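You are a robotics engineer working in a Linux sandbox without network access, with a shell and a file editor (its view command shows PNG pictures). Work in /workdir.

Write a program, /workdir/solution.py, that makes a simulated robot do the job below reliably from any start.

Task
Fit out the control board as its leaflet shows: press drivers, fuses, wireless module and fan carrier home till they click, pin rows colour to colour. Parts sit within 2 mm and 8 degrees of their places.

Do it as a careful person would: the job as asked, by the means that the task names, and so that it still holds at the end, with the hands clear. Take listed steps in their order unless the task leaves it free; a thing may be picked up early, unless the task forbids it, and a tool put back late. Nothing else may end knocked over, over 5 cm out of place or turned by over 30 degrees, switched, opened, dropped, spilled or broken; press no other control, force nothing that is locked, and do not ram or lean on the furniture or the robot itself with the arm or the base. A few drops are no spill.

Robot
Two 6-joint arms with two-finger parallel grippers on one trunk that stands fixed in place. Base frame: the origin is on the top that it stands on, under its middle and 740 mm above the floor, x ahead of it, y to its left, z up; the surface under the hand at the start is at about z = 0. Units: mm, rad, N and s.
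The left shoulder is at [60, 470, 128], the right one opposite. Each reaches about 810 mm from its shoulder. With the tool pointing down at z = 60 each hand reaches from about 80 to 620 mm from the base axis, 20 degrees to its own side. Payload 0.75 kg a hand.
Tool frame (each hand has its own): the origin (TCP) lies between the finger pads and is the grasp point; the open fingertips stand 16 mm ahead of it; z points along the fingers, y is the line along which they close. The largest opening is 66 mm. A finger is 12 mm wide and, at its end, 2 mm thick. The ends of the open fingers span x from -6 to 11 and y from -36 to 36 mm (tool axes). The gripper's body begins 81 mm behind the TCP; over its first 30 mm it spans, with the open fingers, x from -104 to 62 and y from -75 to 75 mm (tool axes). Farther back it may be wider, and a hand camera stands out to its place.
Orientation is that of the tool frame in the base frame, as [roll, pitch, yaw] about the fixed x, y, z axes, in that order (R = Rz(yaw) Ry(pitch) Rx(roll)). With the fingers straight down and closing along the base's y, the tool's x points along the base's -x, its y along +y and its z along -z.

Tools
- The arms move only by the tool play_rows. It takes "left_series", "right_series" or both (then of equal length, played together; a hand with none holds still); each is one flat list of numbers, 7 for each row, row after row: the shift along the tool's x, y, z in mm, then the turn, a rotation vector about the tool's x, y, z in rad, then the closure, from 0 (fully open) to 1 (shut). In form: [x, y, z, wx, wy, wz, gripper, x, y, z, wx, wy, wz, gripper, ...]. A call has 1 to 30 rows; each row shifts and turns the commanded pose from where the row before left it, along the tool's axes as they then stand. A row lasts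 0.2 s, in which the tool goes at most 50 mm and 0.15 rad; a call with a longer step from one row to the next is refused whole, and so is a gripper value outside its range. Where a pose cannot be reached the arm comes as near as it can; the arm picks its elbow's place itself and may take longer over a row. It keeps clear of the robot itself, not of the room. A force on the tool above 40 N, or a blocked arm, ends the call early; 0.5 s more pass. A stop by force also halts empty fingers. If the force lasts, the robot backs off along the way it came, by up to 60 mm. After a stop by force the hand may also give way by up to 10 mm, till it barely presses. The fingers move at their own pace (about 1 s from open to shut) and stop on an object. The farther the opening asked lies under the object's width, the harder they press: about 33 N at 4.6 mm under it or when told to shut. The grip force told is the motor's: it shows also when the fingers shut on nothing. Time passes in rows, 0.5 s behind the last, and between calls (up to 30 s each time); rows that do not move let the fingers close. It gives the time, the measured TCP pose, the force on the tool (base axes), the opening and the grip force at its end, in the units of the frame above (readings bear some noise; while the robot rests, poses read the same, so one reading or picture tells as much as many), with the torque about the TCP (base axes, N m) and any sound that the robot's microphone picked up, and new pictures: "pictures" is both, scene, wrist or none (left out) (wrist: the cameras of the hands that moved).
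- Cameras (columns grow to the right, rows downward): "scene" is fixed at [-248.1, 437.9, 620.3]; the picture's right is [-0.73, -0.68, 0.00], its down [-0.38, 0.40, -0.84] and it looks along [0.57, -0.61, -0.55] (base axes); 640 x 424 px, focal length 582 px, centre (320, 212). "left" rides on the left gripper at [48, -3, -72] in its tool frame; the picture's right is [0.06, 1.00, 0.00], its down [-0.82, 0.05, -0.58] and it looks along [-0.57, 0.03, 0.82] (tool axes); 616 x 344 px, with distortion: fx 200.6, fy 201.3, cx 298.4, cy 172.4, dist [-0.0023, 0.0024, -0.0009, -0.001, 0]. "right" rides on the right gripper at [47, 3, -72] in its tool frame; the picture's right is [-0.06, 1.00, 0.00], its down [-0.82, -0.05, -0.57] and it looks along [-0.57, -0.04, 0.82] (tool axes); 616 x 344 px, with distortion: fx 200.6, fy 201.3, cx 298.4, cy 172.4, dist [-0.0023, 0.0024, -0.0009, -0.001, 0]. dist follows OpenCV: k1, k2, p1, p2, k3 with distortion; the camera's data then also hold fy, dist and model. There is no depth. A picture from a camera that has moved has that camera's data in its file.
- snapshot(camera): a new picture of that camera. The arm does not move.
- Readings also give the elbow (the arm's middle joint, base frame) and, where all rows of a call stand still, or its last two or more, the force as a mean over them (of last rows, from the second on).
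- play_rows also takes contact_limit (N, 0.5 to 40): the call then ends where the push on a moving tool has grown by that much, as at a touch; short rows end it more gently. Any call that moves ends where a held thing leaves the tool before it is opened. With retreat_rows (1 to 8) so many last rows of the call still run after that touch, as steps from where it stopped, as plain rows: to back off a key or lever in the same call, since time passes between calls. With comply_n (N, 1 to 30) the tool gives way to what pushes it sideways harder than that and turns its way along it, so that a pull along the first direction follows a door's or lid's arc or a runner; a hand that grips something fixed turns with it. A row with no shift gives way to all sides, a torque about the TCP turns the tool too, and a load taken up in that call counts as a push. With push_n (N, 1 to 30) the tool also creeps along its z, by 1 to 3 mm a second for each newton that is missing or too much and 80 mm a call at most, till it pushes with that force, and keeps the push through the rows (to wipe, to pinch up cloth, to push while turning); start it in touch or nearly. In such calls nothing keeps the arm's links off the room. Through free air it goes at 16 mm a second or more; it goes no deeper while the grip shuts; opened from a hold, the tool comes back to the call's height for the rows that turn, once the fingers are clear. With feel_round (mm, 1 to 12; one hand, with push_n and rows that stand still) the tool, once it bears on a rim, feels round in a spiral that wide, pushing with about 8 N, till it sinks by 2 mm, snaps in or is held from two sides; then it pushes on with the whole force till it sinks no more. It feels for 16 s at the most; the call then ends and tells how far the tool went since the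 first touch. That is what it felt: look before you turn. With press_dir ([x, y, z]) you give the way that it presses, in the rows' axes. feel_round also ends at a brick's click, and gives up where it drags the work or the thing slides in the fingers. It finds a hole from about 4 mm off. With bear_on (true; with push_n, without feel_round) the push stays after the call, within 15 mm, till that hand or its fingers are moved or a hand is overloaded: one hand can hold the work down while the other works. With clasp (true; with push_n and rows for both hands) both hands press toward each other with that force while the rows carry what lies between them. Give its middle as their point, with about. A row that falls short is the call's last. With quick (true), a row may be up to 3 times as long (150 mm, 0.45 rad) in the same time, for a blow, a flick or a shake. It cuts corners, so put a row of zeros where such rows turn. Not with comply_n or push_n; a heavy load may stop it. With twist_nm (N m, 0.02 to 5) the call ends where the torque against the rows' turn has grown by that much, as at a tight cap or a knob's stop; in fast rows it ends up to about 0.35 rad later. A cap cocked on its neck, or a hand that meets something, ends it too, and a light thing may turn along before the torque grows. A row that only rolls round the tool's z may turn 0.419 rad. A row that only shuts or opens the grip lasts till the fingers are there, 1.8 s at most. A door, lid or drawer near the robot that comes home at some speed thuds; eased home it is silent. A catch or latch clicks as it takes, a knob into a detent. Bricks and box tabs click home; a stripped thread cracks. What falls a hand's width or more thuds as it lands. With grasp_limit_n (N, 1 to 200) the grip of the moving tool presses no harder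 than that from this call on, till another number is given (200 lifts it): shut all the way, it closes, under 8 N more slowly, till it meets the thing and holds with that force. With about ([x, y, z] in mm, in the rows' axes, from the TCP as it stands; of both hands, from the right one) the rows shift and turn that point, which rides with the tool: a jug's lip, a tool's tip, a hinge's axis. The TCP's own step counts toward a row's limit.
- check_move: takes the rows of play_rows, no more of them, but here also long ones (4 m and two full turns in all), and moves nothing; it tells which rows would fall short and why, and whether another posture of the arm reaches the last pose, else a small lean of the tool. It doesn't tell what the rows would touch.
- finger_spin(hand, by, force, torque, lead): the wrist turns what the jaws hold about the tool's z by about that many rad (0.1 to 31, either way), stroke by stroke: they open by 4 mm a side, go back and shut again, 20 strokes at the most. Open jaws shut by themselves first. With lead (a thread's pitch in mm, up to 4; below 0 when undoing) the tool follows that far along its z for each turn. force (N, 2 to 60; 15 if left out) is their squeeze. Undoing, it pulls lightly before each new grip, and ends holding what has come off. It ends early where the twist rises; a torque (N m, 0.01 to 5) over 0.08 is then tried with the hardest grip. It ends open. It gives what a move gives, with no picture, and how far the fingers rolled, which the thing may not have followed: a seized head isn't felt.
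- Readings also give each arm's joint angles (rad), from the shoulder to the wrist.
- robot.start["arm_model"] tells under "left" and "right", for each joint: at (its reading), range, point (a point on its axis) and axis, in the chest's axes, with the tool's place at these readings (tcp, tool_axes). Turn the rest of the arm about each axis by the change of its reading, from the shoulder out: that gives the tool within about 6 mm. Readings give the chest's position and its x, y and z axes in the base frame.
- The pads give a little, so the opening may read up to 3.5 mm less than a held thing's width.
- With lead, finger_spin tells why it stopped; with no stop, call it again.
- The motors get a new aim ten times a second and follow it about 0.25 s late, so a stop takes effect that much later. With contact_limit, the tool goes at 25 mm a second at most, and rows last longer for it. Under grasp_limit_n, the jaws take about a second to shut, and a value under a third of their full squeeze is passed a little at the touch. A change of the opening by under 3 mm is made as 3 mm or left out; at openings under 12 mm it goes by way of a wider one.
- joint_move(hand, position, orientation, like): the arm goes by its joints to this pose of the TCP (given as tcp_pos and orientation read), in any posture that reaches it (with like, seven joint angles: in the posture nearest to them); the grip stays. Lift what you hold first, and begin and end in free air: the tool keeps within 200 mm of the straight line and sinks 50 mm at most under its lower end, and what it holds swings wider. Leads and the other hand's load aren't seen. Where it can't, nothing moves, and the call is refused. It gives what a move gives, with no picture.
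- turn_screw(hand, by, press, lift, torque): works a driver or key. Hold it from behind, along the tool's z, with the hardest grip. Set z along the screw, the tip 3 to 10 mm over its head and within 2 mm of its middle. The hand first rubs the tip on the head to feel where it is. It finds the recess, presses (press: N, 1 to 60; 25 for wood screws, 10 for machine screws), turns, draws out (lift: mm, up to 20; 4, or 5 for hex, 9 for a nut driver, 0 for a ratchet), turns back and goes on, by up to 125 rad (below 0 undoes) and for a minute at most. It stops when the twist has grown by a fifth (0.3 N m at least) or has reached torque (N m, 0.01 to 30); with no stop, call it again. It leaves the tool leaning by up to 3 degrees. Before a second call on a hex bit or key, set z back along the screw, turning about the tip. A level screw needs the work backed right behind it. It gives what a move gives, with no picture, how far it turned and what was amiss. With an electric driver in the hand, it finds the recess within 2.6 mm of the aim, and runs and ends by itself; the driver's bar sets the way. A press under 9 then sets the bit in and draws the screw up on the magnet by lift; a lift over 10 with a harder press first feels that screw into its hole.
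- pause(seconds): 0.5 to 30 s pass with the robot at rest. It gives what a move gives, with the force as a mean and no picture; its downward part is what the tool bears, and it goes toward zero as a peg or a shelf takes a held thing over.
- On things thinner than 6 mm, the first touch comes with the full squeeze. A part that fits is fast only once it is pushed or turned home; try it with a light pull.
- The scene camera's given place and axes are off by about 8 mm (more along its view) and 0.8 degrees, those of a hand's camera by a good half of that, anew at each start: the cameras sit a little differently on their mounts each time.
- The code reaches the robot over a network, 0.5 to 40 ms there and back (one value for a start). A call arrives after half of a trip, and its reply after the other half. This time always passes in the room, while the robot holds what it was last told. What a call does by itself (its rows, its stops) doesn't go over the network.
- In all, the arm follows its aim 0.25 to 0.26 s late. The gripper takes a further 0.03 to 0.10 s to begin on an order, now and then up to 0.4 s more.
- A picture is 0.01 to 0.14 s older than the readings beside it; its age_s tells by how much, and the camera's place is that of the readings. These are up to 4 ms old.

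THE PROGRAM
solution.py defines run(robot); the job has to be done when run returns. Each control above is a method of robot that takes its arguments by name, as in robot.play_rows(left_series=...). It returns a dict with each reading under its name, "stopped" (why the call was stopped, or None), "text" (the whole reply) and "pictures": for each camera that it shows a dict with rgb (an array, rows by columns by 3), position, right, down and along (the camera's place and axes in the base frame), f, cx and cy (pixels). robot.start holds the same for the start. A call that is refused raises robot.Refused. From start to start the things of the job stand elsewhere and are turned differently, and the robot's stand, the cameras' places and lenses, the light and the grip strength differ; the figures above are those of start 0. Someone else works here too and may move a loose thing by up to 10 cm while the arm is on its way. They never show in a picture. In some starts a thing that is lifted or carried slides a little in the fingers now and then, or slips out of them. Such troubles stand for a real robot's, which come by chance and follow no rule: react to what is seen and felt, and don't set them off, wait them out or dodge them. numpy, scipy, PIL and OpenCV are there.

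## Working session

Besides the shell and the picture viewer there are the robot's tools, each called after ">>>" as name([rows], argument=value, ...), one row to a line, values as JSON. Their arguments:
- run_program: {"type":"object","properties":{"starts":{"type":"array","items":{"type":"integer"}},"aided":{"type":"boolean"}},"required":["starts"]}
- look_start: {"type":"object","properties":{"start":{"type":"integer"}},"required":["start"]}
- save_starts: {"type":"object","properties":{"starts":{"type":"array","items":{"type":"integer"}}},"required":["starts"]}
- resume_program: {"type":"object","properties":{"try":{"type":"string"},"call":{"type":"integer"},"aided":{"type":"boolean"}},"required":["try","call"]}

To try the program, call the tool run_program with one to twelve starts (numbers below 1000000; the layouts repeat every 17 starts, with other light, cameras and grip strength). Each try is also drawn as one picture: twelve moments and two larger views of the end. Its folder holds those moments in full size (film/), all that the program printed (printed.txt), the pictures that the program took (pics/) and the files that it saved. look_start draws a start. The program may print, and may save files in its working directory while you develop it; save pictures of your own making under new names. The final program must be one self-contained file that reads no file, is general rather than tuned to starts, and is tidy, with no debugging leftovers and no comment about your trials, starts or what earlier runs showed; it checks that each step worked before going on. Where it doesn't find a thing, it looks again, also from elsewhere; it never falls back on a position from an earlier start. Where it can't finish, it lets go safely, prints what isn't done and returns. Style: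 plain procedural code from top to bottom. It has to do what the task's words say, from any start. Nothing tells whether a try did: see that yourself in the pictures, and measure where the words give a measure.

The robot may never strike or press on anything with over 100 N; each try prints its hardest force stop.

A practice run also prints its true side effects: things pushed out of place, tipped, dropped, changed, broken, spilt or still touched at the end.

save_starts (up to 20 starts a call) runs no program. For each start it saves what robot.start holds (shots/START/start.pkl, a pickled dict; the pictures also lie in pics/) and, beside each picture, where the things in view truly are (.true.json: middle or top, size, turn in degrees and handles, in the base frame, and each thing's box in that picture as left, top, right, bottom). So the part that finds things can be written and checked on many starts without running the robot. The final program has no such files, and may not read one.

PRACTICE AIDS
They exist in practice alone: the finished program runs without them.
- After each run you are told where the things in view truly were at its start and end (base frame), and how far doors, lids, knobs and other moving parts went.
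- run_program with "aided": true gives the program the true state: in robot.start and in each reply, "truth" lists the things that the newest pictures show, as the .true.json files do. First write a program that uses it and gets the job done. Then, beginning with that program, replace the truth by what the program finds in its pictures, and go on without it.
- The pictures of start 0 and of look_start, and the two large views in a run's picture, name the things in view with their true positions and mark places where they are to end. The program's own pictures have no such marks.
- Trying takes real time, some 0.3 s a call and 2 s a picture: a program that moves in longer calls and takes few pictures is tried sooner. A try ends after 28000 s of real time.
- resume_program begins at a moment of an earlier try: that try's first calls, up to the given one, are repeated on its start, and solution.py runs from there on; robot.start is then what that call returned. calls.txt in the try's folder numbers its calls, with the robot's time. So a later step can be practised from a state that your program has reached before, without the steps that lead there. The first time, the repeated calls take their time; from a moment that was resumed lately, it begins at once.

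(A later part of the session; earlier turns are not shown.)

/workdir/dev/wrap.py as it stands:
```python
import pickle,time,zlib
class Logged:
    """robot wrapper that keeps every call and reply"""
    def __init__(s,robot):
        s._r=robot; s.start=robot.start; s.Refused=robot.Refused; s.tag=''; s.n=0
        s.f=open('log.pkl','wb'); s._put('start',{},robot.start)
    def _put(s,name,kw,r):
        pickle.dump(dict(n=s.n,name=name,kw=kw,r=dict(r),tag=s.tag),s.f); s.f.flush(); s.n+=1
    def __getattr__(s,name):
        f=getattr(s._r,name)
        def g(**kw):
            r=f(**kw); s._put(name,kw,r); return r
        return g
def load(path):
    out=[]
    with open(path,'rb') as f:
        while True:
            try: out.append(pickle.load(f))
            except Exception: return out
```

```bash
cd /workdir; cat src/h_work.py
```

```text
# ---------------------------------------------------------------- picking up

HALF_TURN = pose(turn('z', 180))
SYMMETRIC = ('red', 'yellow', 'carrier')


def places_for(name):
    """The poses on the board in which this part is right."""
    place = shift(*JOBS[name][1:])
    return [place, place @ HALF_TURN] if JOBS[name][0] in SYMMETRIC else [place]


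def seating_cost(name, grip):
    """How awkward it is for the right hand to put the part in its place with this grip."""
    reach = max(joint_room('right', things['board']['pose'] @ place @ grip['tool']) for place in places_for(name))
    return 20 * max(0.3 - reach, 0) if reach > 0.03 else np.inf


def way_round(views, name, T):
    """How much better the colours suit the part at T than turned half round."""
    model = models[JOBS[name][0]]
    clues = clues_around(views, apply(T, model['middle']), model['radius'] + 12, others(name))
    return rate(clues, model, np.array([T, T @ HALF_TURN])) @ [1, -1]


def relocate(name, views):
    """Find the loose thing again in these close pictures; in its old pose a weaker match will do."""
    thing, point = things[name], middle_of(name)
    if thing['kind'] == 'carrier':
        T, quality = follow_carrier(views, thing['pose'], others(name))
    else:
        clues, ground = clues_around(views, point, 36, others(name)), ground_map()
        guesses = first_guesses(clues, thing['kind'], point, ground, 8)[0]
        T, (_, quality) = locate(views, clues, thing['kind'], guesses, ground, thing['pose'])
    print('   relocate', name, np.round(between(thing['pose'], T) * [1, 1, 1, 57, 57, 57], 1), round(quality, 2))  # DEBUG
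    if quality < (0.1 if (np.array(apart(thing['pose'], T)) > [4, 15]).any() else -0.1):
        del things[name]
        raise Setback('the %s is not where it was' % name)
    thing.update(pose=T, sure=way_round(views, name, T))


def best_grip(hand, name, uses, T=None, near=None):
    """The least awkward grip for one of these uses, or None; near is a tool pose to stay close to."""
    T, maps, best = things[name]['pose'] if T is None else T, obstacles([name]), dict(total=np.inf)
    T = shift(0, 0, np.clip(-hover(models[JOBS[name][0]], T[None], ground_map())[0], 0, 3)) @ T
    for grip in sorted(grips_on(JOBS[name][0], T), key=lambda each: each['cost']):
        for spare in (5, 2.5):
            if grip['use'] in uses and grip['cost'] < best['total']:
                total = grip_cost(hand, grip, T, maps, spare)
                total += 0 if near is None else apart(near, T @ grip['tool'])[1] / 25
                if uses == ['pass']:
                    total += 1.5 * (grip['tool'][2, 0] < -0.5)
                if uses == ['seat']:
                    total += seating_cost(name, grip)
                best = min(best, dict(grip, spare=spare, total=total), key=lambda each: each['total'])
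    return best if best['total'] < np.inf else None


def squared(held, grip):
    """This pose in the hand with the gripped faces flat on the fingers."""
    closing, middle = held[:3, grip['axis']], apply(held, grip['middle'])
    square = Rotation.align_vectors([[0, np.sign(closing[1]), 0]], [closing])[0].as_matrix()
    return pose(square, middle * [1, 0, 1]) @ shift(*-middle) @ held


def close_on(hand, name, grip, T):
    """Shut the fingers on a thing at T; tells whether they hold it as meant, and else backs off."""
    set_gap(hand, 0)
    gap = arms[hand]['gap']
    print('   gap', hand, arms[hand]['gap'], grip['width'], arms[hand]['squeeze'], arms[hand]['force'])  # DEBUG
    if (2.5 if grip['use'] == 'move' else max(grip['width'] - 4, 2.5)) < gap < grip['width'] + 1.5:
        arms[hand]['holds'] = dict(grip, name=name, kind=JOBS[name][0], width=min(grip['width'], gap + 2),
                                   pose=squared(inv(tool_at(hand)) @ T, grip),
                                   sure=(arms[OTHER[hand]]['holds'] or things[name])['sure'])
    else:
        set_gap(hand, max(grip['width'], gap) + 8)
        glide(hand, backed(tool_at(hand), 45))
    return bool(arms[hand]['holds'])


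def load_pose(hand):
    return tool_at(hand) @ arms[hand]['holds']['pose']


def slid(view, model, T, frame, leeway, swings):
    """The pose in this picture of a thing that was at T and may have slid, or swung so far, between the fingers."""
    clues, poses = clues_around([view], apply(T, model['middle']), model['radius'] + 18, list(things)), []
    for angle in swings:
        steps = np.array(list(itertools.product(spaced(11, 1.4), [0], spaced(11, 1.4), [0], [angle], [0])))
        tried = varied(T, model['middle'], frame, steps)
        scores = rate(clues, model, tried, 0.7, 2)
        best = tried[(scores - 0.015 * abs(scores.max()) * np.hypot(steps[:, 0], steps[:, 2])).argmax()]
        poses.append(refine([view], model, best, leeway, frame, best if angle else T))
    poses.append(refine([view], model, T, leeway, frame))
    return poses[(mismatch(view, model, poses) * [1.3 if apart(T, U)[1] > 6 else 1 for U in poses]).argmin()]


def see_load(hand, own, side=None):
    """Measure how the thing sits in the hand; seen also from the side, it shows once more which way round it is."""
    load, tool = arms[hand]['holds'], tool_at(hand)
    model, T, frame = models[load['kind']], tool @ squared(load['pose'], load), tool[:3, :3]
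    swings = spaced(5, 225 / model['radius'])
    if side:
        found = slid(side, model, T, frame, (3, 0.4, 3, 1, 5, 1), swings)
        back = (apply(T, model['middle']) - apply(found, model['middle'])) / 2 * (apart(T, found)[1] < 8)
        T = slid(own, model, shift(*back) @ found, frame, (1, 0.4, 1.5, 1, 1, 1), [0])
        print('   sure', round(load['sure']), round(way_round([side], load['name'], found)), round(way_round([own], load['name'], T)))  # DEBUG
        load['sure'] += way_round([side], load['name'], found) + way_round([own], load['name'], T)
    else:
        T = slid(own, model, T, frame, (1.2, 0.4, 1.2, 1, 3, 1), swings)
    new = inv(tool_at(hand)) @ T  # DEBUG
    D = new @ inv(load['pose'])  # DEBUG
    print('   load', hand, np.round(apply(new, model['middle']) - apply(load['pose'], model['middle']), 1), np.round(np.degrees(rotvec(D[:3, :3])), 1), 'gap', arms[hand]['gap'])  # DEBUG
    if side and load['sure'] < 0 and load['kind'] not in SYMMETRIC:
        print('   FLIPPED')  # DEBUG
        T, load['sure'] = T @ HALF_TURN, -load['sure']
    load['pose'] = inv(tool) @ T


def look_across(hand, name, tool):
    """A picture of the thing from beside the line of sight that the hand has at this pose."""
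    point = middle_of(name)
    away = (tool @ arms[hand]['mount'])[:3, 3] - point
    sides = [(np.degrees(np.arctan2(away[1], away[0])) + angle, elevation)
             for elevation in (50, 65) for angle in (90, -90, 60, -60, 120, -120)]
    return look_closely(hand, point, 130, sides, 1) or look_closely(hand, point, 170, sides, 1)


def pick(hand, name, grip, uses):
    """Come down on the thing in stages, looking at it anew from each, and lift it.

    Tells whether it did; from close by there may prove to be no grip for these uses."""
    def elsewhere(distance):
        return (np.array(apart(backed(things[name]['pose'] @ grip['tool'], distance), tool_at(hand))) > [4, 6]).any()

    park(OTHER[hand])
    open_to(hand, max(grip['width'] + 10, 40))
    views = look_across(hand, name, things[name]['pose'] @ grip['tool'])
    for distance in (65, 28, 28):
        if len(views) < 2 or elsewhere(distance):
            T = things[name]['pose'] @ grip['tool']
            print('   grip', hand, grip['use'], grip['axis'], round(grip['total'], 1), grip['spare'], T[:3, 2].round(2), T[:3, 3].round())  # DEBUG
            open_to(hand, grip['width'] + 2 * grip['spare'])
            views.append(view_from(travel(hand, backed(T, distance), pictures='wrist'), hand))
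            relocate(name, views)
            grip = best_grip(hand, name, uses, near=tool_at(hand))
            if not grip:
                return False
    T = things[name]['pose'] @ grip['tool']
    open_to(hand, grip['width'] + 2 * grip['spare'])
    if elsewhere(28):
        travel(hand, backed(T, 25))
    settle(hand, T)
    print('   at', between(T, tool_at(hand)).round(2), arms[hand]['force'])  # DEBUG
    if apart(tool_at(hand), T)[0] > 5.5:
        glide(hand, backed(tool_at(hand), 45))
        raise Setback('the fingers meet something')
    if not close_on(hand, name, grip, things[name]['pose']):
        raise Setback('the grip missed')
    del things[name]
    glide(hand, shift(0, 0, 45) @ tool_at(hand))
    return True


def release(hand):
    """Open the fingers and draw them back; returns a picture from there."""
    arms[hand]['holds'] = None
    set_gap(hand, arms[hand]['gap'] + 9)
    return view_from(glide(hand, backed(tool_at(hand), 35), pictures='wrist'), hand)


# ---------------------------------------------------------------- setting down within reach

def free_spots(radius, hands, near):
    """Places on the bare table that these hands reach, the roomiest and nearest first."""
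    room = cv2.distanceTransform((obstacles()[0] < 1).astype(np.uint8), cv2.DIST_L2, 3) * CELL
    spots = np.array(list(itertools.product(np.arange(130, 500, 15), np.arange(-540, 400, 15), [0.0])))
    cost = np.maximum(radius - on_map(room, spots), 0) + np.linalg.norm(spots[:, :2] - near, axis=1) / 15
    for hand in hands:
        cost += np.maximum(np.abs(np.hypot(spots[:, 0] - 60, spots[:, 1] - 470 * SIDE[hand]) - 400) - 150, 0)
    return spots[np.argsort(cost)]


def plan_setting_down(hand):
    """A resting pose for the load from which it is easily taken further, and the tool's pose for that."""
    load, maps, plans = arms[hand]['holds'], obstacles(), []
    model, fingers = models[load['kind']], finger_points(load['width'] + 8)
    large = load['kind'] == 'carrier'
    rest = min(model['rests'], key=lambda R: max((load['pose'][:3, :3] @ R[2])[2], -0.6 if large else -1))
    spots = free_spots(110, {hand, 'right'}, (320, -400)) if large else free_spots(45, SIDE, (230, 0))
    for spot in spots[:120:10]:
        for T in spread_out(model, [rest], spot[:1], spot[1:2], np.arange(0, 360, 30)):
            tool = T @ inv(load['pose'])
            tool[2, 3] += max(0.5 - apply(tool, fingers)[:, 2].min(), 0)
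            if (min(joint_room(hand, tool), joint_room(hand, shift(0, 0, 40) @ tool)) > 0.1
                    and room_for(hand, [tool], maps)[0] > -1 and headroom(tool[None], BODY, maps[2])[0] > 5):
                grip = best_grip('right', load['name'], ['seat'], T)
                grip = grip or best_grip('right' if large else 'left', load['name'], ['move' if large else 'pass'], T)
                plans.append(((grip['total'] if grip else 50) + apart(tool, tool_at(hand))[1] / 200, T, tool))
        if plans and min(plan[0] for plan in plans) < 6:
            break
    if not plans:
        raise Setback('no place to set it down')
    return min(plans, key=lambda each: each[0])[1:]


def set_down(hand):
    load = arms[hand]['holds']
    T, tool = plan_setting_down(hand)
    print('   set down', hand, T[:3, 3].round(), tool[:3, 2].round(2))  # DEBUG
    park(OTHER[hand])
    travel(hand, shift(0, 0, 35) @ tool)
    settle(hand, tool, 1.5)
    things[load['name']] = dict(kind=load['kind'], pose=T)
    relocate(load['name'], [release(hand)])


def easiest_pick(name):
    """Cost and hand of the least awkward grip of any use."""
    return min(((best_grip(hand, name, ANY_USE) or dict(total=np.inf))['total'], hand) for hand in SIDE)


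def plan_shove(name, hands, turns):
    """Hand, first tool pose and stroke with which the shut fingers push a part to where it is easier to grip."""
    T, model, middle = things[name]['pose'], model_of(name), middle_of(name)
    points, fingers, plans = apply(T, model['points']), finger_points(0), []
    maps, bare = obstacles(), obstacles([name])
    tools = np.array([pose(R, middle * [1, 1, 0]) @ inv(TIP) for R in turns])
    tools[:, 2, 3] += 1 + max(points[:, 2].min(), 0) - headroom(tools, fingers, np.zeros(MAP_SHAPE))
    for way in (heading(azimuth, 0) for azimuth in range(0, 360, 30)):
        path = np.array([shift(*(length * way)) @ T for length in (10, 20, 30, 45)])
        if headroom(path, model['points'], bare[0]).min() < min(points[:, 2].min(), 0) - 1:
            continue
        behind = 10 - ((points - middle) @ way).min()
        firsts, stroke = shift(*(-behind * way)) @ tools, 55 * way
        stages = [(backed(firsts, distance), maps) for distance in (0, 20, 60)]
        stages += [(shift(*(share * stroke)) @ firsts, bare) for share in (0.25, 0.5, 0.75, 1)]
        body = np.min([headroom(poses, BODY, heights[2]) for poses, heights in stages], axis=0)
        free = np.min([headroom(poses, fingers, heights[0]) for poses, heights in stages], axis=0) > 0.2
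        cost = min([40] + [grip['total'] for grip in (best_grip(hand, name, ANY_USE, path[-1]) for hand in SIDE) if grip])
        cost += np.linalg.norm(path[-1, :2, 3] - (230, 0)) / 10
        for i, hand in itertools.product(np.nonzero(free & (body > -6))[0], hands):
            reach = min(joint_room(hand, stages[k][0][i]) for k in (0, 2, -1))
            if reach > 0.03:
                plans.append((cost + 20 * firsts[i, 2, 2] + max(15 - body[i], 0) / 3 + 20 * max(0.2 - reach, 0),
                              hand, firsts[i], stroke))
    if not plans:
        raise Setback('no way to grip or push the %s' % name)
    return min(plans, key=lambda each: each[0])[1:]


def shove(name):
    """Push a part that cannot be gripped some way along the table."""
    turns = [rot(np.radians(lean) * heading(azimuth, 0)) @ turn('z', spin) @ turn('y', 180)
             for lean, azimuth in [(0, 0), *itertools.product((20, 40), range(0, 360, 30))] for spin in range(0, 360, 30)]
    hand, first, _ = plan_shove(name, SIDE, turns)
    print('   shove', hand, first[:3, 2].round(2), first[:3, 3].round(), _.round())  # DEBUG
    park(OTHER[hand])
    open_to(hand, 0)
    relocate(name, [view_from(travel(hand, backed(first, 60), pictures='wrist'), hand)])
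    _, first, stroke = plan_shove(name, [hand], turns)
    print('   shove', hand, first[:3, 2].round(2), first[:3, 3].round(), stroke.round())  # DEBUG
    travel(hand, backed(first, 25))
    settle(hand, first, 1.5)
    print('   at', between(first, tool_at(hand)).round(2), arms[hand]['force'])  # DEBUG
    glide(hand, shift(*stroke) @ first, 6)
    print('   at', (tool_at(hand) - shift(*stroke) @ first)[:3, 3].round(2), arms[hand]['force'])  # DEBUG
    things[name]['pose'] = shift(*(0.85 * stroke)) @ things[name]['pose']
    view = view_from(glide(hand, backed(tool_at(hand), 60), pictures='wrist'), hand)
    relocate(name, [view])


def shift_aside(name):
    cost, hand = easiest_pick(name)
    if cost == np.inf:
        shove(name)
    elif pick(hand, name, best_grip(hand, name, ANY_USE), ANY_USE):
        set_down(hand)


def neighbours(kind, T, distance):
    """The loose things that come this near, seen from above, to a part at T; the nearest first."""
    own, gaps = apply(T, models[kind]['points'][::8])[:, None, :2], {}
    for name in loose():
        if things[name]['pose'] is not T:
            gaps[name] = np.linalg.norm(own - apply(things[name]['pose'], model_of(name)['points'][::8])[:, :2], axis=2).min()
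    return sorted((name for name in gaps if gaps[name] < distance), key=gaps.get)


# ---------------------------------------------------------------- from hand to hand

def plan_meeting(pairs):
    """The best of these pairs of tool poses on a part (cost, left, right), and the part's pose for it."""
    maps, plans, spot = obstacles(), [], free_spots(40, SIDE, (230, 0))[0]
    for (number, (extra, left, right)), height in itertools.product(enumerate(pairs), (60, 130, 200)):
        for cost, T in meetings(left, right, spot + height * UP):
            room = headroom(np.array([T @ left, T @ right]), BODY, maps[2]).min()
            if room > 10 and extra < np.inf:
                plans.append((extra + cost + max(25 - room, 0) / 15 + height / 60, number, T))
    if not plans:
        raise Setback('the hands cannot meet')
    return min(plans, key=lambda each: each[0])[1:]


def offer():
    """Hold the left hand's load out to the right one; returns the grip with which that is to take it."""
    load = arms['left']['holds']
    grips = [grip for grip in grips_on(load['kind']) if grip['axis'] != load['axis']]
    for _ in range(2):
        planned = load['pose']
        number, T = plan_meeting([(seating_cost(load['name'], grip), inv(planned), grip['tool']) for grip in grips])
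        see_load('left', view_from(travel('left', T @ inv(planned), pictures='wrist'), 'left'))
        if apart(planned, load['pose'])[1] < 10:
            break
    return grips[number]


def see_offered(view, T):
    """The left hand's load as the right camera sees it, near T; its distance is taken from the arms."""
    model, expected = models[arms['left']['holds']['kind']], load_pose('left')
    middle, camera = apply(expected, model['middle']), camera_of(view)
    frame = axes(middle - camera[:3, 3], camera[:3, 0])
    steps = np.array(list(itertools.product(spaced(9, 1.2), spaced(9, 1.2), [0], [0], [0], [0])))
    tried = varied(expected, model['middle'], frame, steps)
    scores = rate(clues_around([view], middle, model['radius'] + 12, list(things)), model, tried, 0.7, 2)
    poses = [refine([view], model, U, (3, 3, 0.7, 1.5, 1.5, 1.5), frame, expected) for U in (T, tried[scores.argmax()])]
    poses = [U for U in poses if apart(U, expected)[0] < 7] or [expected]
    return poses[mismatch(view, model, poses).argmin()]


def hand_over():
    name, grip = arms['left']['holds']['name'], offer()
    for short in (0, 2.5):
        T = load_pose('left')
        open_to('right', grip['width'] + 12)
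        for move, distance in ((travel, 50), (glide, 18)):
            T = see_offered(view_from(move('right', backed(T @ grip['tool'], distance), pictures='wrist'), 'right'), T)
        print('   offered', (inv(tool_at('right')) @ T)[:3, 3] - (inv(tool_at('right')) @ load_pose('left'))[:3, 3])  # DEBUG
        settle('right', backed(T @ grip['tool'], short))
        if close_on('right', name, grip, T):
            side = release('left')
            see_load('right', snap('right'), side)
            return park('left')
        see_load('left', snap('left'))
    raise Setback('the right hand cannot take it over')


def inspect():
    """Show the right hand's load to the left camera, from the side."""
    load = arms['right']['holds']
    if load['kind'] == 'carrier':
        return
    right, middle = inv(load['pose']), models[load['kind']]['middle']
    sides = [backed(pose(axes(sign * right[:3, 1], -sign * right[:3, 0]), middle) @ inv(TIP), 35) for sign in (1, -1)]
    number, T = plan_meeting([(0, left, right) for left in sides])
    travel('right', T @ right)
    open_to('left', 50)
    side = view_from(travel('left', load_pose('right') @ sides[number], pictures='wrist'), 'left')
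    see_load('right', snap('right'), side)
    park('left')


def fetch(name):
    """Get the part into the right hand, held from its top."""
    for _ in range(5):
        direct, passed = best_grip('right', name, ['seat']), best_grip('left', name, ['pass'])
        least = easiest_pick(name)[0]
        near = [other for other in neighbours(JOBS[name][0], things[name]['pose'], 40) if easiest_pick(other)[0] < least - 8]
        if near:
            shift_aside(near[0])
        elif direct and direct['total'] < least + 8:
            if pick('right', name, direct, ['seat']):
                return inspect()
        elif passed and passed['total'] < least + 8:
            if pick('left', name, passed, ['pass']):
                return hand_over()
        else:
            shift_aside(name)
    raise Setback('it cannot be taken from its top')


# ---------------------------------------------------------------- pressing home

# After each push that misses the holes the aim is varied: mm along the rows, degrees of twist.
VARIATIONS = [(0, 0), (0, 0), (0, 0.7), (0, -0.7), (1, 0), (-1, 0)]


def see_board(view):
    """The board's pose as this picture of the right hand shows it."""
    mask, load = clear_of(view, [name for name in things if name in JOBS]), arms['right']['holds']
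    for corners in corners_of(models[load['kind']]['boxes'] + np.r_[[-1.5] * 3, [1.5] * 3, 0]):
        fill_hull(mask, view['K'], apply(inv(arms['right']['mount']) @ load['pose'], corners))
    T = refine([view], models['board'], things['board']['pose'], (1.5, 1.5, 1.5, 0.2, 0.2, 0.3), masks=[mask])
    print('   board', (between(things['board']['pose'], T) * [1, 1, 1, 57, 57, 57]).round(2))  # DEBUG
    return T


def has_slid(view):
    """Whether the right hand's own camera sees its load elsewhere than it was measured."""
    load = arms['right']['holds']
    measured, middle = load['pose'], shift(*models[load['kind']]['middle'])
    see_load('right', view)
    seen, load['pose'] = load['pose'], measured
    return (np.array(apart(measured @ middle, seen @ middle)) > [2.2, 6]).any()


def fingertip_height():
    """How far the right hand's fingers stay above the underside of its load."""
    return apply(inv(arms['right']['holds']['pose']), finger_corners(0, 1)[0])[:, 2].min()


def line_up(name, wary):
    """Bring the pins just over their holes; returns the part's place as the right hand sees it.

    If wary, it returns None where the part has slid in the fingers on the way."""
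    load, board, model = arms['right']['holds'], things['board']['pose'], models[JOBS[name][0]]
    place = max(places_for(name), key=lambda each: joint_room('right', board @ each @ inv(load['pose'])))
    aside, twist = VARIATIONS[link['misses'] % len(VARIATIONS)]

    def over(height):
        return board @ place @ pose(turn('z', twist), [aside, 0, model['pins'] + height]) @ inv(load['pose'])

    for move, height in ((travel, 28), (glide, 10)):
        if joint_room('right', over(0)) < 0 or over(0)[2, 2] > -0.8 or fingertip_height() < -0.9:
            raise Setback('it sits badly in the fingers')
        view = view_from(move('right', over(height), pictures='wrist'), 'right')
        if load['kind'] == 'carrier':
            see_load('right', view)
        elif wary and has_slid(view):
            print('   SLID')  # DEBUG
            return None
        else:
            board = see_board(view)
    sink('right', over(0), model['radius'] + 15)
    return board @ place


def push(force, rows, **options):
    """Push down; where that does not stop by itself, a last touch takes the strain out of the arm."""
    reply = stay('right', rows, push_n=force, press_dir=(-tool_at('right')[2, :3]).tolist(), **options)
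    print('   push', force, [l[-20:] for l in reply['text'].split('\n') if 'went' in l], arms['right']['force'], arms['right']['gap'])  # DEBUG
    if not reply['stopped']:
        play('right', [backward('right', shift(0, 0, -6) @ arms['right']['aim'])], contact_limit=0.5)
        print('   eased', arms['right']['force'])  # DEBUG


def plug_in(name, goal):
    """Feel for the holes and push; tells whether it clicked."""
    kind, clicks = JOBS[name][0], link['clicks']
    print('   over', (between(goal, load_pose('right')) * [1, 1, 1, 57, 57, 57]).round(2))  # DEBUG
    try:
        push(20, 5, feel_round=3)
        print('   now', (between(goal, load_pose('right')) * [1, 1, 1, 57, 57, 57]).round(2))  # DEBUG
        off = between(goal, load_pose('right'))
        if link['clicks'] == clicks and off[2] < models[kind]['pins'] - 2.5 and np.hypot(*off[:2]) < 2.2:
            push(25, 20)
            print('   now', (between(goal, load_pose('right')) * [1, 1, 1, 57, 57, 57]).round(2))  # DEBUG
    except Setback:
        if link['clicks'] == clicks:
            things[name] = dict(kind=kind, pose=shift(0, 0, 4) @ goal)
            raise
    link['misses'] += link['clicks'] == clicks
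    return link['clicks'] > clicks


def press_home(name):
    """Line the part up and push till it clicks; where the fingers may have borne on the socket, press it once more."""
    for attempt in range(5):
        if attempt:
            inspect()
        goal = line_up(name, wary=attempt % 2 == 0)
        if link['doubtful']:
            glide('right', shift(0, 0, 30) @ tool_at('right'))
            raise Setback('something on the board has come loose')
        if goal is not None and plug_in(name, goal):
            things[name], link['misses'] = dict(kind=JOBS[name][0], pose=goal, seated=True), 0
            if fingertip_height() < 2.5:
                link['doubtful'].append(name)
            return release('right')
        glide('right', shift(0, 0, 30) @ tool_at('right'))
    raise Setback('it does not go in')


def press_on(name):
    """Push a seated part once more, with the fingertips on its top; where that is not at its height, it is loose."""
    top = things[name]['pose'] @ shift(0, 0, model_of(name)['boxes'][:, 5].max())
    tool = max((top @ pose(axes(-UP, [0, sign, 0]), 2.5 * UP) @ inv(TIP) for sign in (1, -1)),
               key=lambda each: joint_room('right', each))
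    park('left')
    open_to('right', 4)
    travel('right', backed(tool, 20))
    settle('right', tool)
    push(15, 10)
    height = (inv(top) @ tool_at('right') @ TIP)[2, 3]
    print('   pressed on', name, (inv(top) @ tool_at('right') @ TIP)[:3, 3].round(1))  # DEBUG
    glide('right', backed(tool_at('right'), 35))
    if abs(height) > 4:
        del things[name]
        raise Setback('the %s is not in its place' % name)


# ---------------------------------------------------------------- the job

def let_go():
    """Set down what the hands hold and take them out of the way."""
    for hand in sorted(arms, key=lambda each: bool(arms[each]['holds'])):
        try:
            if room_for(hand, [tool_at(hand)], obstacles())[0] < 10:
                glide(hand, shift(0, 0, 35) @ tool_at(hand))
            if arms[hand]['holds']:
                set_down(hand)
            park(hand)
        except MISHAPS as mishap:
            print('%s hand: %s' % (hand, mishap))


def fit(name):
    """Put one part in its place, of equal ones the handiest."""
    kind = JOBS[name][0]
    if not loose(kind):
        raise Setback('it is not to be seen')
    handiest = min(loose(kind), key=lambda each: easiest_pick(each)[0])
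    swapped = {name: handiest, handiest: name}
    things.update({swapped[each]: things.pop(each) for each in swapped if each in things})
    for other in neighbours(kind, things['board']['pose'] @ places_for(name)[0], 25):
        if other != name:
            shift_aside(other)
    fetch(name)
    press_home(name)


def work():
    """Fit the parts in their order; after a setback, look round again for whatever is missing."""
    attempts = dict.fromkeys(JOBS, 0)
    for _ in range(10 * len(JOBS)):
        if not unfinished() or attempts[unfinished()[0]] == 8:
            return
        name = unfinished()[0]
        link['hook'](name, attempts[name])  # DEBUG
        try:
            if link['doubtful']:
                press_on(link['doubtful'].pop(0))
                continue
            kind, attempt = JOBS[name][0], attempts[name]
            attempts[name] += 1
            if attempt > 1 or not loose(kind) or attempt and any(other not in things for other in JOBS):
                search(kind, 20 * max(attempt - 1, 0))
            fit(name)
        except MISHAPS as mishap:
            print('%s: %s' % (name, mishap))
            import traceback; isinstance(mishap, Setback) or print(traceback.format_exc())  # DEBUG
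            let_go()


def run(robot):
    begin(robot)
    build_models()
    try:
        survey()
        work()
    except MISHAPS as mishap:
        print(mishap)
        import traceback; isinstance(mishap, Setback) or print(traceback.format_exc())  # DEBUG
    let_go()
    left = unfinished() + [name + ' (may have come loose)' for name in link['doubtful']]
    print('not done: ' + ', '.join(left) if left else 'all parts are home')
```

```bash
cd /workdir; ls runs/043_start3419 | head -30; sed -n 1,200p dev/devrun.py | grep -n "def dropping" -A45; sed -n 145,160p runs/043_start3419/calls.txt | cut -c1-260
```

```text
calls.txt
cases.pkl
dev.txt
film
film.png
log.pkl
pics
printed.txt
solution.py
state_128.pkl
state_131.pkl
state_158.pkl
state_188.pkl
state_216.pkl
state_23.pkl
state_244.pkl
state_273.pkl
state_300.pkl
state_58.pkl
state_92.pkl
39:def dropping(robot,odds,most={},state=None):
40-    so=sys.stdout; sys.stdout=open('dev.txt','w',buffering=1)
41-    import cases; R=Dropper(robot); R.setup(odds,most); cases.install(R,'cases.pkl'); link['hook']=hook
42-    if state:
43-        a,t,c,n=pickle.load(open(state,'rb')); link.update(robot=R,random=np.random.default_rng(0),clutter=c,clicks=0,misses=0,doubtful=[],blocked=[]); arms.update(a); things.update(t); note_readings(robot.start)
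44-        build_models(); work(); let_go(); print('unfinished',unfinished())
45-    else: sol.run(R)
46-    import resource; print('cpu %.0f mem %.0f'%(time.process_time(),resource.getrusage(0).ru_maxrss/1e3)); sys.stdout=so
47-def borrowed(robot,state):
48-    """resume with the state of another try of the same start"""
49-    so=sys.stdout; sys.stdout=open('dev.txt','w',buffering=1)
50-    import cases; R=Logged(robot); cases.install(R,'cases.pkl'); link['hook']=hook
51-    a,t,c,n=pickle.load(open(state,'rb')); link.update(robot=R,random=np.random.default_rng(0),clutter=c,clicks=0,misses=0,doubtful=[],blocked=[]); arms.update(a); things.update(t); note_readings(robot.start)
52-    for h in arms: arms[h].update(aim=read_pose(robot.start,h),grip=0.0,holds=None)
53-    build_models(); work(); let_go(); print('unfinished',unfinished()); sys.stdout=so
145 374.2 s play_rows
146 375.4 s play_rows
147 381.9 s play_rows
148 384.1 s play_rows
149 385.9 s play_rows
150 388.7 s play_rows
151 389.4 s play_rows
152 390.2 s play_rows
153 390.9 s play_rows
154 391.6 s play_rows
155 392.6 s play_rows
156 394.3 s play_rows
157 397.5 s play_rows
158 402.9 s play_rows
159 404.9 s play_rows
160 407.6 s play_rows
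```

```bash
cd /workdir; grep -v "^   carrier\|^   load\|^   board\|^   relocate\|^   sure\|^   offered" runs/043_start3420/dev.txt | cut -c1-170 | sed -n 14,230p
```

```text
   20 A fuse [301.94 -68.62   8.8 ] tilt 180 q 0.00
   grip left pass 0 2.0 5 [ 0.  0. -1.] [138.  62.  19.]
   grip left pass 0 2.0 5 [-0. -0. -1.] [139.  62.  20.]
   at [-0.43 -0.26 -0.   -0.    0.   -0.  ] [ 0.8 -3.2  5.3]
   gap left 19.2 20.3 33.1 [ 0.5 -1.6  6.2]
   gap right 9.3 11.2 33.0 [-0.3 -5.1  3.5]
   over [-0.28  0.7   6.43  0.14 -0.03  0.23]
   HEARD ['heard: snap']
   STOPPED right stopped in row 5 (right hand): it sank and bears again, or is held from two sides; the commanded pose is now the measured one 9.3 [-1.2 -1.3  2.3]
   push 20 [': [-1.0, -2.1, -6.6]'] [-1.2 -1.3  2.3] 9.3
   now [-0.46  0.14 -3.16  1.3  -0.59  0.29]
== driver Y 0 call 54 cpu 38
   grip left pass 0 2.0 5 [-0.  0. -1.] [402.  10.  20.]
   grip left pass 0 2.0 5 [-0.  0. -1.] [402.   9.  20.]
   grip left pass 0 2.0 5 [-0.  0. -1.] [402.   9.  20.]
   at [-0.17  0.66 -0.11  0.   -0.    0.  ] [ 11.4 -13.6   1.5]
   gap left 19.2 20.3 32.8 [-7.6  8.5  0. ]
   gap right 9.3 11.2 33.3 [0.  2.4 4.5]
   over [-0.02 -0.11  7.05  0.05 -0.2   0.12]
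   HEARD ['heard: snap']
   STOPPED right stopped in row 5 (right hand): it sank and bears again, or is held from two sides; the commanded pose is now the measured one 9.3 [ 0.5 -0.6  3.4]
   push 20 [': [-1.0, -0.4, -6.0]'] [ 0.5 -0.6  3.4] 9.3
   now [-0.08 -0.08 -0.41  1.08 -0.53  0.25]
== driver Z 0 call 94 cpu 45
   grip left pass 0 3.5 5 [ 0.15 -0.15 -0.98] [407.  99.  21.]
   grip left pass 0 3.5 5 [ 0.14 -0.15 -0.98] [406.  99.  21.]
   at [-0.08  0.19  0.4   0.   -0.   -0.  ] [-2.   1.9  1. ]
   gap left 19.2 20.3 33.1 [0.  0.  5.3]
   gap right 9.3 11.2 33.2 [-5.3 -4.3  0.3]
   over [ 0.69  0.19  7.41 -0.18  0.02  0.02]
   HEARD ['heard: snap']
   STOPPED right stopped in row 5 (right hand): it sank and bears again, or is held from two sides; the commanded pose is now the measured one 9.3 [ 1.4 -0.7  4.1]
   push 20 [': [-2.1, -0.7, -6.2]'] [ 1.4 -0.7  4.1] 9.3
   now [-1.1  -0.01 -2.8  -0.53 -0.56 -0.53]
== driver E 0 call 127 cpu 50
   grip left pass 0 2.0 5 [-0.  0. -1.] [125. -96.  20.]
   grip left pass 0 2.0 5 [-0.  0. -1.] [126. -93.  20.]
   grip left pass 0 2.0 5 [-0.  0. -1.] [126. -93.  20.]
   at [-0.08 -0.23 -0.47 -0.   -0.01  0.  ] [ 1.7 -0.9  4.2]
   gap left 19.2 20.3 32.9 [ 0.4 -5.5  5.5]
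   DROP driver E [131. -65. 121.]
   STOPPED left the held thing left the tool (DROP 20) 34.2 [  7.1 -14.5  -2.4]
driver E: it slipped from the left hand
== driver E 1 call 143 cpu 55
   grip right pass 0 5.1 5 [-0.42 -0.01 -0.91] [  -6. -245.   23.]
   grip right pass 0 5.2 5 [-0.42 -0.03 -0.91] [  -7. -245.   23.]
   at [ 0.08 -0.05  0.53 -0.   -0.    0.  ] [-1.1 -4.  -0.8]
   gap right 19.2 20.3 33.0 [-2.7 -3.3  0. ]
   set down right [170.   0.   9.] [-0.43  0.   -0.9 ]
driver E: no free way
   set down right [170.   0.   9.] [-0.43  0.   -0.9 ]
right hand: no free way
== driver E 2 call 163 cpu 77
   HEARD ['heard: thud']
   grip right pass 1 10.1 5 [-0. -0. -1.] [  38. -277.   22.]
   grip right pass 1 10.0 5 [ 0.  0. -1.] [  40. -277.   22.]
   at [ 0.65 -0.26  0.29 -0.    0.    0.  ] [0.3 1.2 6.3]
   gap right 14.1 15.3 33.0 [0.3 2.6 7.8]
   set down right [170.   3.  11.] [ 0. -0. -1.]
driver E: no free way
   set down right [170.   3.  11.] [ 0. -0. -1.]
right hand: no free way
== driver E 3 call 183 cpu 97
   HEARD ['heard: thud']
   grip right pass 1 3.0 5 [ 0.  0. -1.] [ 351. -329.   21.]
   grip right pass 1 3.0 5 [-0. -0. -1.] [ 351. -329.   21.]
   at [ 0.35  0.01  0.49  0.    0.01 -0.  ] [-8.9 -3.1  0.2]
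   gap right 14.1 15.3 32.9 [-8.3 -2.  -0.2]
   set down right [170.   0.  11.] [-0. -0. -1.]
   grip left pass 1 3.0 5 [ 0.  0. -1.] [173.  -0.  22.]
   grip left pass 1 3.0 5 [ 0.  0. -1.] [173.   4.  22.]
   at [ 0.47  0.71 -0.18  0.01  0.   -0.  ] [-5.  14.4 -0.1]
   gap left 14.1 15.3 33.5 [0.  1.  4.4]
   gap right 13.8 14.9 32.3 [-4.2 -4.4  5.6]
   over [ 1.18  0.13  6.4   0.08 -0.07 -0.  ]
   HEARD ['heard: snap']
   STOPPED right stopped in row 5 (right hand): it sank and bears again, or is held from two sides; the commanded pose is now the measured one 13.8 [ 0.4 -0.8  6.8]
   push 20 [': [-0.9, -0.2, -6.7]'] [ 0.4 -0.8  6.8] 13.8
   now [ 0.63 -0.81 -2.62  0.01 -0.03  0.12]
== 10 A fuse 0 call 251 cpu 139
   grip left pass 1 1.0 5 [-0. -0. -1.] [197. 172.  16.]
   grip left pass 1 1.1 5 [ 0.  0. -1.] [197. 172.  16.]
   at [-0.26 -0.56  0.08  0.   -0.    0.  ] [-0.7  2.3 13.8]
   gap left 17.9 19 32.9 [-2.8  4.3  8.5]
   gap right 4.2 4.85 32.8 [-2.  -7.7  3.1]
   over [-0.61 -0.29  7.38 -0.29  0.09 -0.03]
   HEARD ['heard: snap']
   STOPPED right stopped in row 5 (right hand): it sank and bears again, or is held from two sides; the commanded pose is now the measured one 3.8 [-1.8 -1.7  2.1]
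   push 20 ['h: [0.0, -0.3, -5.6]'] [-1.8 -1.7  2.1] 3.8
   now [ 0.13 -1.19 -1.51 -0.95  0.12  0.11]
== 20 A fuse 0 call 280 cpu 144
   grip left pass 1 10.2 5 [ 0.28 -0.31 -0.91] [295. -61.  20.]
   grip right seat 0 0.0 5 [-0. -0. -1.] [304. -64.  26.]
   grip right seat 0 0.0 5 [-0. -0. -1.] [ 379. -168.   56.]
   grip right seat 0 0.0 5 [-0.01  0.   -1.  ] [ 379. -168.   56.]
   at [-0.73  0.25  0.42  0.01 -0.    0.  ] [-8.4 -8.6 -2.1]
   gap right 39.0 39.8 32.7 [-8.1 -8.8  0.2]
   set down right [ 325. -405.    8.] [ 0. -0. -1.]
   DROP fan carrier [ 333. -403.   73.]
   STOPPED right the held thing left the tool (DROP 3) 54.1 [1.3 0.  6.2]
20 A fuse: it slipped from the right hand
== 20 A fuse 1 call 299 cpu 149
   grip left pass 1 8.1 5 [ 0.28 -0.31 -0.91] [295. -60.  20.]
   grip right seat 0 0.0 5 [ 0. -0. -1.] [304. -64.  26.]
   grip left pass 1 12.9 5 [ 0.41 -0.46 -0.79] [296. -64.  23.]
   grip left pass 1 8.7 5 [ 0.28 -0.32 -0.91] [300. -64.  23.]
   at [ 0.46 -0.37 -0.85 -0.    0.    0.  ] [-6.7 11.5 16. ]
   gap left 17.9 19 33.5 [ 1.2 -2.6  5.8]
   gap right 4.5 4.85 33.1 [-4.1 -5.3  3.8]
   over [-0.77 -0.51  7.2  -0.07 -0.14  0.07]
   push 20 [': [-0.2, -0.1, -0.2]'] [ -7.  -11.7  14.2] 3.8
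   STOPPED right stopped in row 1 (right hand): the force on the tool changed by as much as was asked; the commanded pose now lies on the row's line, as far along as the 
   eased [-4.3 -5.9 -2.1]
   now [-1.01 -0.99  3.44  0.17 -0.23  0.79]
   push 25 [] [ -7.9 -12.   31.1] 3.8
   STOPPED right stopped in row 1 (right hand): the force on the tool changed by as much as was asked; the commanded pose now lies on the row's line, as far along as the 
   eased [-0.6  0.1  0. ]
   now [-0.78  0.28  2.38  0.34 -0.08  0.29]
   DROP 20 A fuse [ 233. -118.  113.]
   STOPPED right the held thing left the tool (DROP 12) 18.9 [ 5.   9.9 -1.5]
20 A fuse: it slipped from the right hand
== 20 A fuse 2 call 367 cpu 201
   grip left pass 1 5.0 5 [-0.01 -0.08 -1.  ] [207. -98.  18.]
   grip left pass 1 5.2 5 [ 0.21 -0.01 -0.98] [203. -99.  19.]
   at [0.73 0.04 0.05 0.   0.   0.  ] [  0.8 -15.8   6.5]
   gap left 17.9 19 32.7 [-3.5 12.8  0.3]
   gap right 4.2 4.85 32.7 [ 0.5 -4.1  4. ]
   over [ 0.17  0.18  7.01 -0.23 -0.    0.03]
   HEARD ['heard: snap']
   STOPPED right stopped in row 5 (right hand): it sank and bears again, or is held from two sides; the commanded pose is now the measured one 3.8 [-1.7 -2.4  3. ]
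   push 20 ['h: [0.0, -0.4, -6.0]'] [-1.7 -2.4  3. ] 3.8
   now [-0.11  1.88 -2.47  0.73 -0.19  0.12]
== wireless module 0 call 410 cpu 227
   grip right seat 0 3.5 5 [-0.49  0.27 -0.83] [337.   4.  25.]
   grip right seat 0 3.6 5 [-0.54  0.29 -0.79] [336.   2.  25.]
   grip right seat 0 3.6 5 [-0.52  0.28 -0.8 ] [336.   2.  25.]
   at [ 0.6   0.29  0.08 -0.    0.   -0.  ] [7.7 6.9 2.2]
   gap right 24.0 25.4 32.8 [7.6 7.8 1.5]
   DROP wireless module [ 244. -202.   71.]
   STOPPED right the held thing left the tool (DROP 21) 39.0 [2.3 2.6 5.2]
wireless module: it slipped from the right hand
== wireless module 1 call 430 cpu 231
   grip right pass 0 3.0 5 [-0.  0. -1.] [ 190. -210.   21.]
   grip right pass 0 3.0 5 [-0.  0. -1.] [ 192. -211.   21.]
   at [ 0.21 -0.32 -0.14  0.   -0.    0.  ] [1.6 2.1 5. ]
   gap right 24.3 25.4 32.4 [ 0.4 -0.9  5.6]
   set down right [174.  -1.  10.] [ 0.  0. -1.]
   DROP wireless module [197. -57.  76.]
   STOPPED right the held thing left the tool (DROP 3) 39.0 [ -3.2 -10.1  -1.3]
wireless module: it slipped from the right hand
== wireless module 2 call 453 cpu 254
   grip right move 1 8.8 5 [ 0.61  0.16 -0.78] [ 201. -170.   23.]
   grip right move 1 9.1 5 [ 0.55  0.27 -0.79] [ 202. -171.   24.]
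   at [-0.49  0.19 -0.13  0.   -0.    0.  ] [-0.1 -8.7  1.8]
   gap right 19.2 13.6 33.1 [-0.2 -9.4  1.3]
wireless module: the grip missed
== wireless module 3 call 475 cpu 275
   grip right move 1 8.8 5 [ 0.6   0.18 -0.78] [ 201. -169.   23.]
   grip right move 1 10.3 5 [ 0.58  0.22 -0.79] [ 201. -170.   23.]
   at [ 0.45  0.18 -0.19  0.01 -0.   -0.01] [-1.1 -1.5  3. ]
   gap right 19.2 13.6 33.0 [-1.4 -3.   4.1]
wireless module: the grip missed
== wireless module 4 call 500 cpu 300
   grip right move 1 8.8 5 [ 0.6   0.16 -0.78] [ 202. -169.   23.]
   grip right move 1 8.9 5 [ 0.59  0.2  -0.78] [ 202. -170.   24.]
   at [-0.63  0.57 -0.45 -0.    0.    0.  ] [-0.6  2.8  6.5]
   gap right 10.9 13.6 32.5 [-1.5  5.8  6.8]
   set down right [175.   0.   8.] [ 0.32  0.19 -0.93]
   grip left pass 1 2.0 5 [-0.  0. -1.] [180.  -6.  18.]
   grip left pass 1 2.1 5 [-0.  0. -1.] [178.  -4.  17.]
   at [ 0.1   0.22 -0.34  0.01  0.    0.  ] [-3.1 14.5 -0.1]
   gap left 19.2 20.2 33.1 [-2.4 11.9  1.5]
   gap right 24.3 25.4 32.4 [1.6 5.8 0. ]
   over [-0.54  0.    6.17  0.12  0.03  0.16]
   STOPPED right stopped in row 5 (right hand): it sank and bears again, or is held from two sides; the commanded pose is now the measured one 24.3 [1.7 0.5 7.7]
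   push 20 [': [-0.1, -2.9, -3.2]'] [1.7 0.5 7.7] 24.3
   now [ 0.24 -1.86 -2.44  1.41 -0.21  0.35]
   STOPPED right stopped in row 4 (right hand): the force on the tool passed its limit at 48 N (the readings are from after the stop); the commanded pose is now the measu
   push 25 [] [1.3 0.6 8.3] 24.3
   now [ 0.28 -1.75 -2.39  1.83 -0.53  0.33]
   over [-0.29  0.39  6.83 -0.27  0.13 -0.03]
   push 20 ['ch: [1.6, 1.9, -4.2]'] [ 7.3  6.9 11.2] 24.3
   STOPPED right stopped in row 1 (right hand): the force on the tool changed by as much as was asked; the commanded pose now lies on the row's line, as far along as the 
   eased [-0.1 -0.1  4.8]
   now [ 1.64  2.86 -2.06  0.4   0.1   0.57]
   over [-0.06 -0.05  6.14  0.22  0.09  0.63]
   STOPPED right stopped in row 5 (right hand): it sank and bears again, or is held from two sides; the commanded pose is now the measured one 24.3 [-0.5 -1.2  3.1]
   push 20 ['h: [-0.1, 0.0, -1.6]'] [-0.5 -1.2  3.1] 24.3
   now [ 0.59 -0.95  0.26 -0.04  0.08  0.21]
   STOPPED right stopped in row 4 (right hand): the force on the tool passed its limit at 50 N (the readings are from after the stop); the commanded pose is now the measu
   push 25 [] [-3.3 -3.7  1.8] 24.3
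   now [ 0.53 -1.01  0.22  0.26 -0.19  0.14]
   over [-0.36  1.04  6.99 -0.    0.13 -0.53]
   push 20 ['ch: [5.8, 4.9, -2.4]'] [-5.6 -4.5  9.4] 24.3
   STOPPED right stopped in row 1 (right hand): the force on the tool changed by as much as was asked; the commanded pose now lies on the row's line, as far along as the 
   eased [-1.2 -1.2  0.4]
   now [5.59 6.02 0.2  0.03 0.36 0.33]
wireless module: it sits badly in the fingers
   set down right [175.   0.   6.] [-0.16  0.   -0.99]
== wireless module 5 call 623 cpu 382
   grip right seat 0 0.0 5 [-0. -0. -1.] [178.   2.  24.]
   grip right seat 0 0.0 5 [-0. -0. -1.] [178.  -1.  24.]
   at [-0.24  0.54 -0.18  0.01  0.   -0.  ] [ -4.1 -14.4  -0.3]
   gap right 24.3 25.4 33.0 [-1.6 -5.5  2.7]
   over [ 1.4  -0.23  7.21  0.08 -0.2  -0.21]
   HEARD ['heard: snap']
   STOPPED right stopped in row 5 (right hand): it sank and bears again, or is held from two sides; the commanded pose is now the measured one 24.3 [2.2 0.3 8.7]
   push 20 [': [-2.2, -1.9, -6.1]'] [2.2 0.3 8.7] 24.3
   now [ 0.13 -0.76 -2.41  0.85 -0.85 -0.16]
== fan carrier 0 call 668 cpu 457
   push 15 [] [-4.6 -6.2 22.3] 5.4
   STOPPED right stopped in row 1 (right hand): the force on the tool changed by as much as was asked; the commanded pose now lies on the row's line, as far along as the 
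   eased [-1.4 -2.   2.5]
   pressed on wireless module [ 1.8  2.4 -0.7]
== fan carrier 0 call 675 cpu 457
   grip right seat 0 0.0 5 [-0.01  0.   -1.  ] [ 328. -408.   56.]
   grip right seat 0 0.0 5 [-0.01  0.   -1.  ] [ 328. -408.   55.]
```

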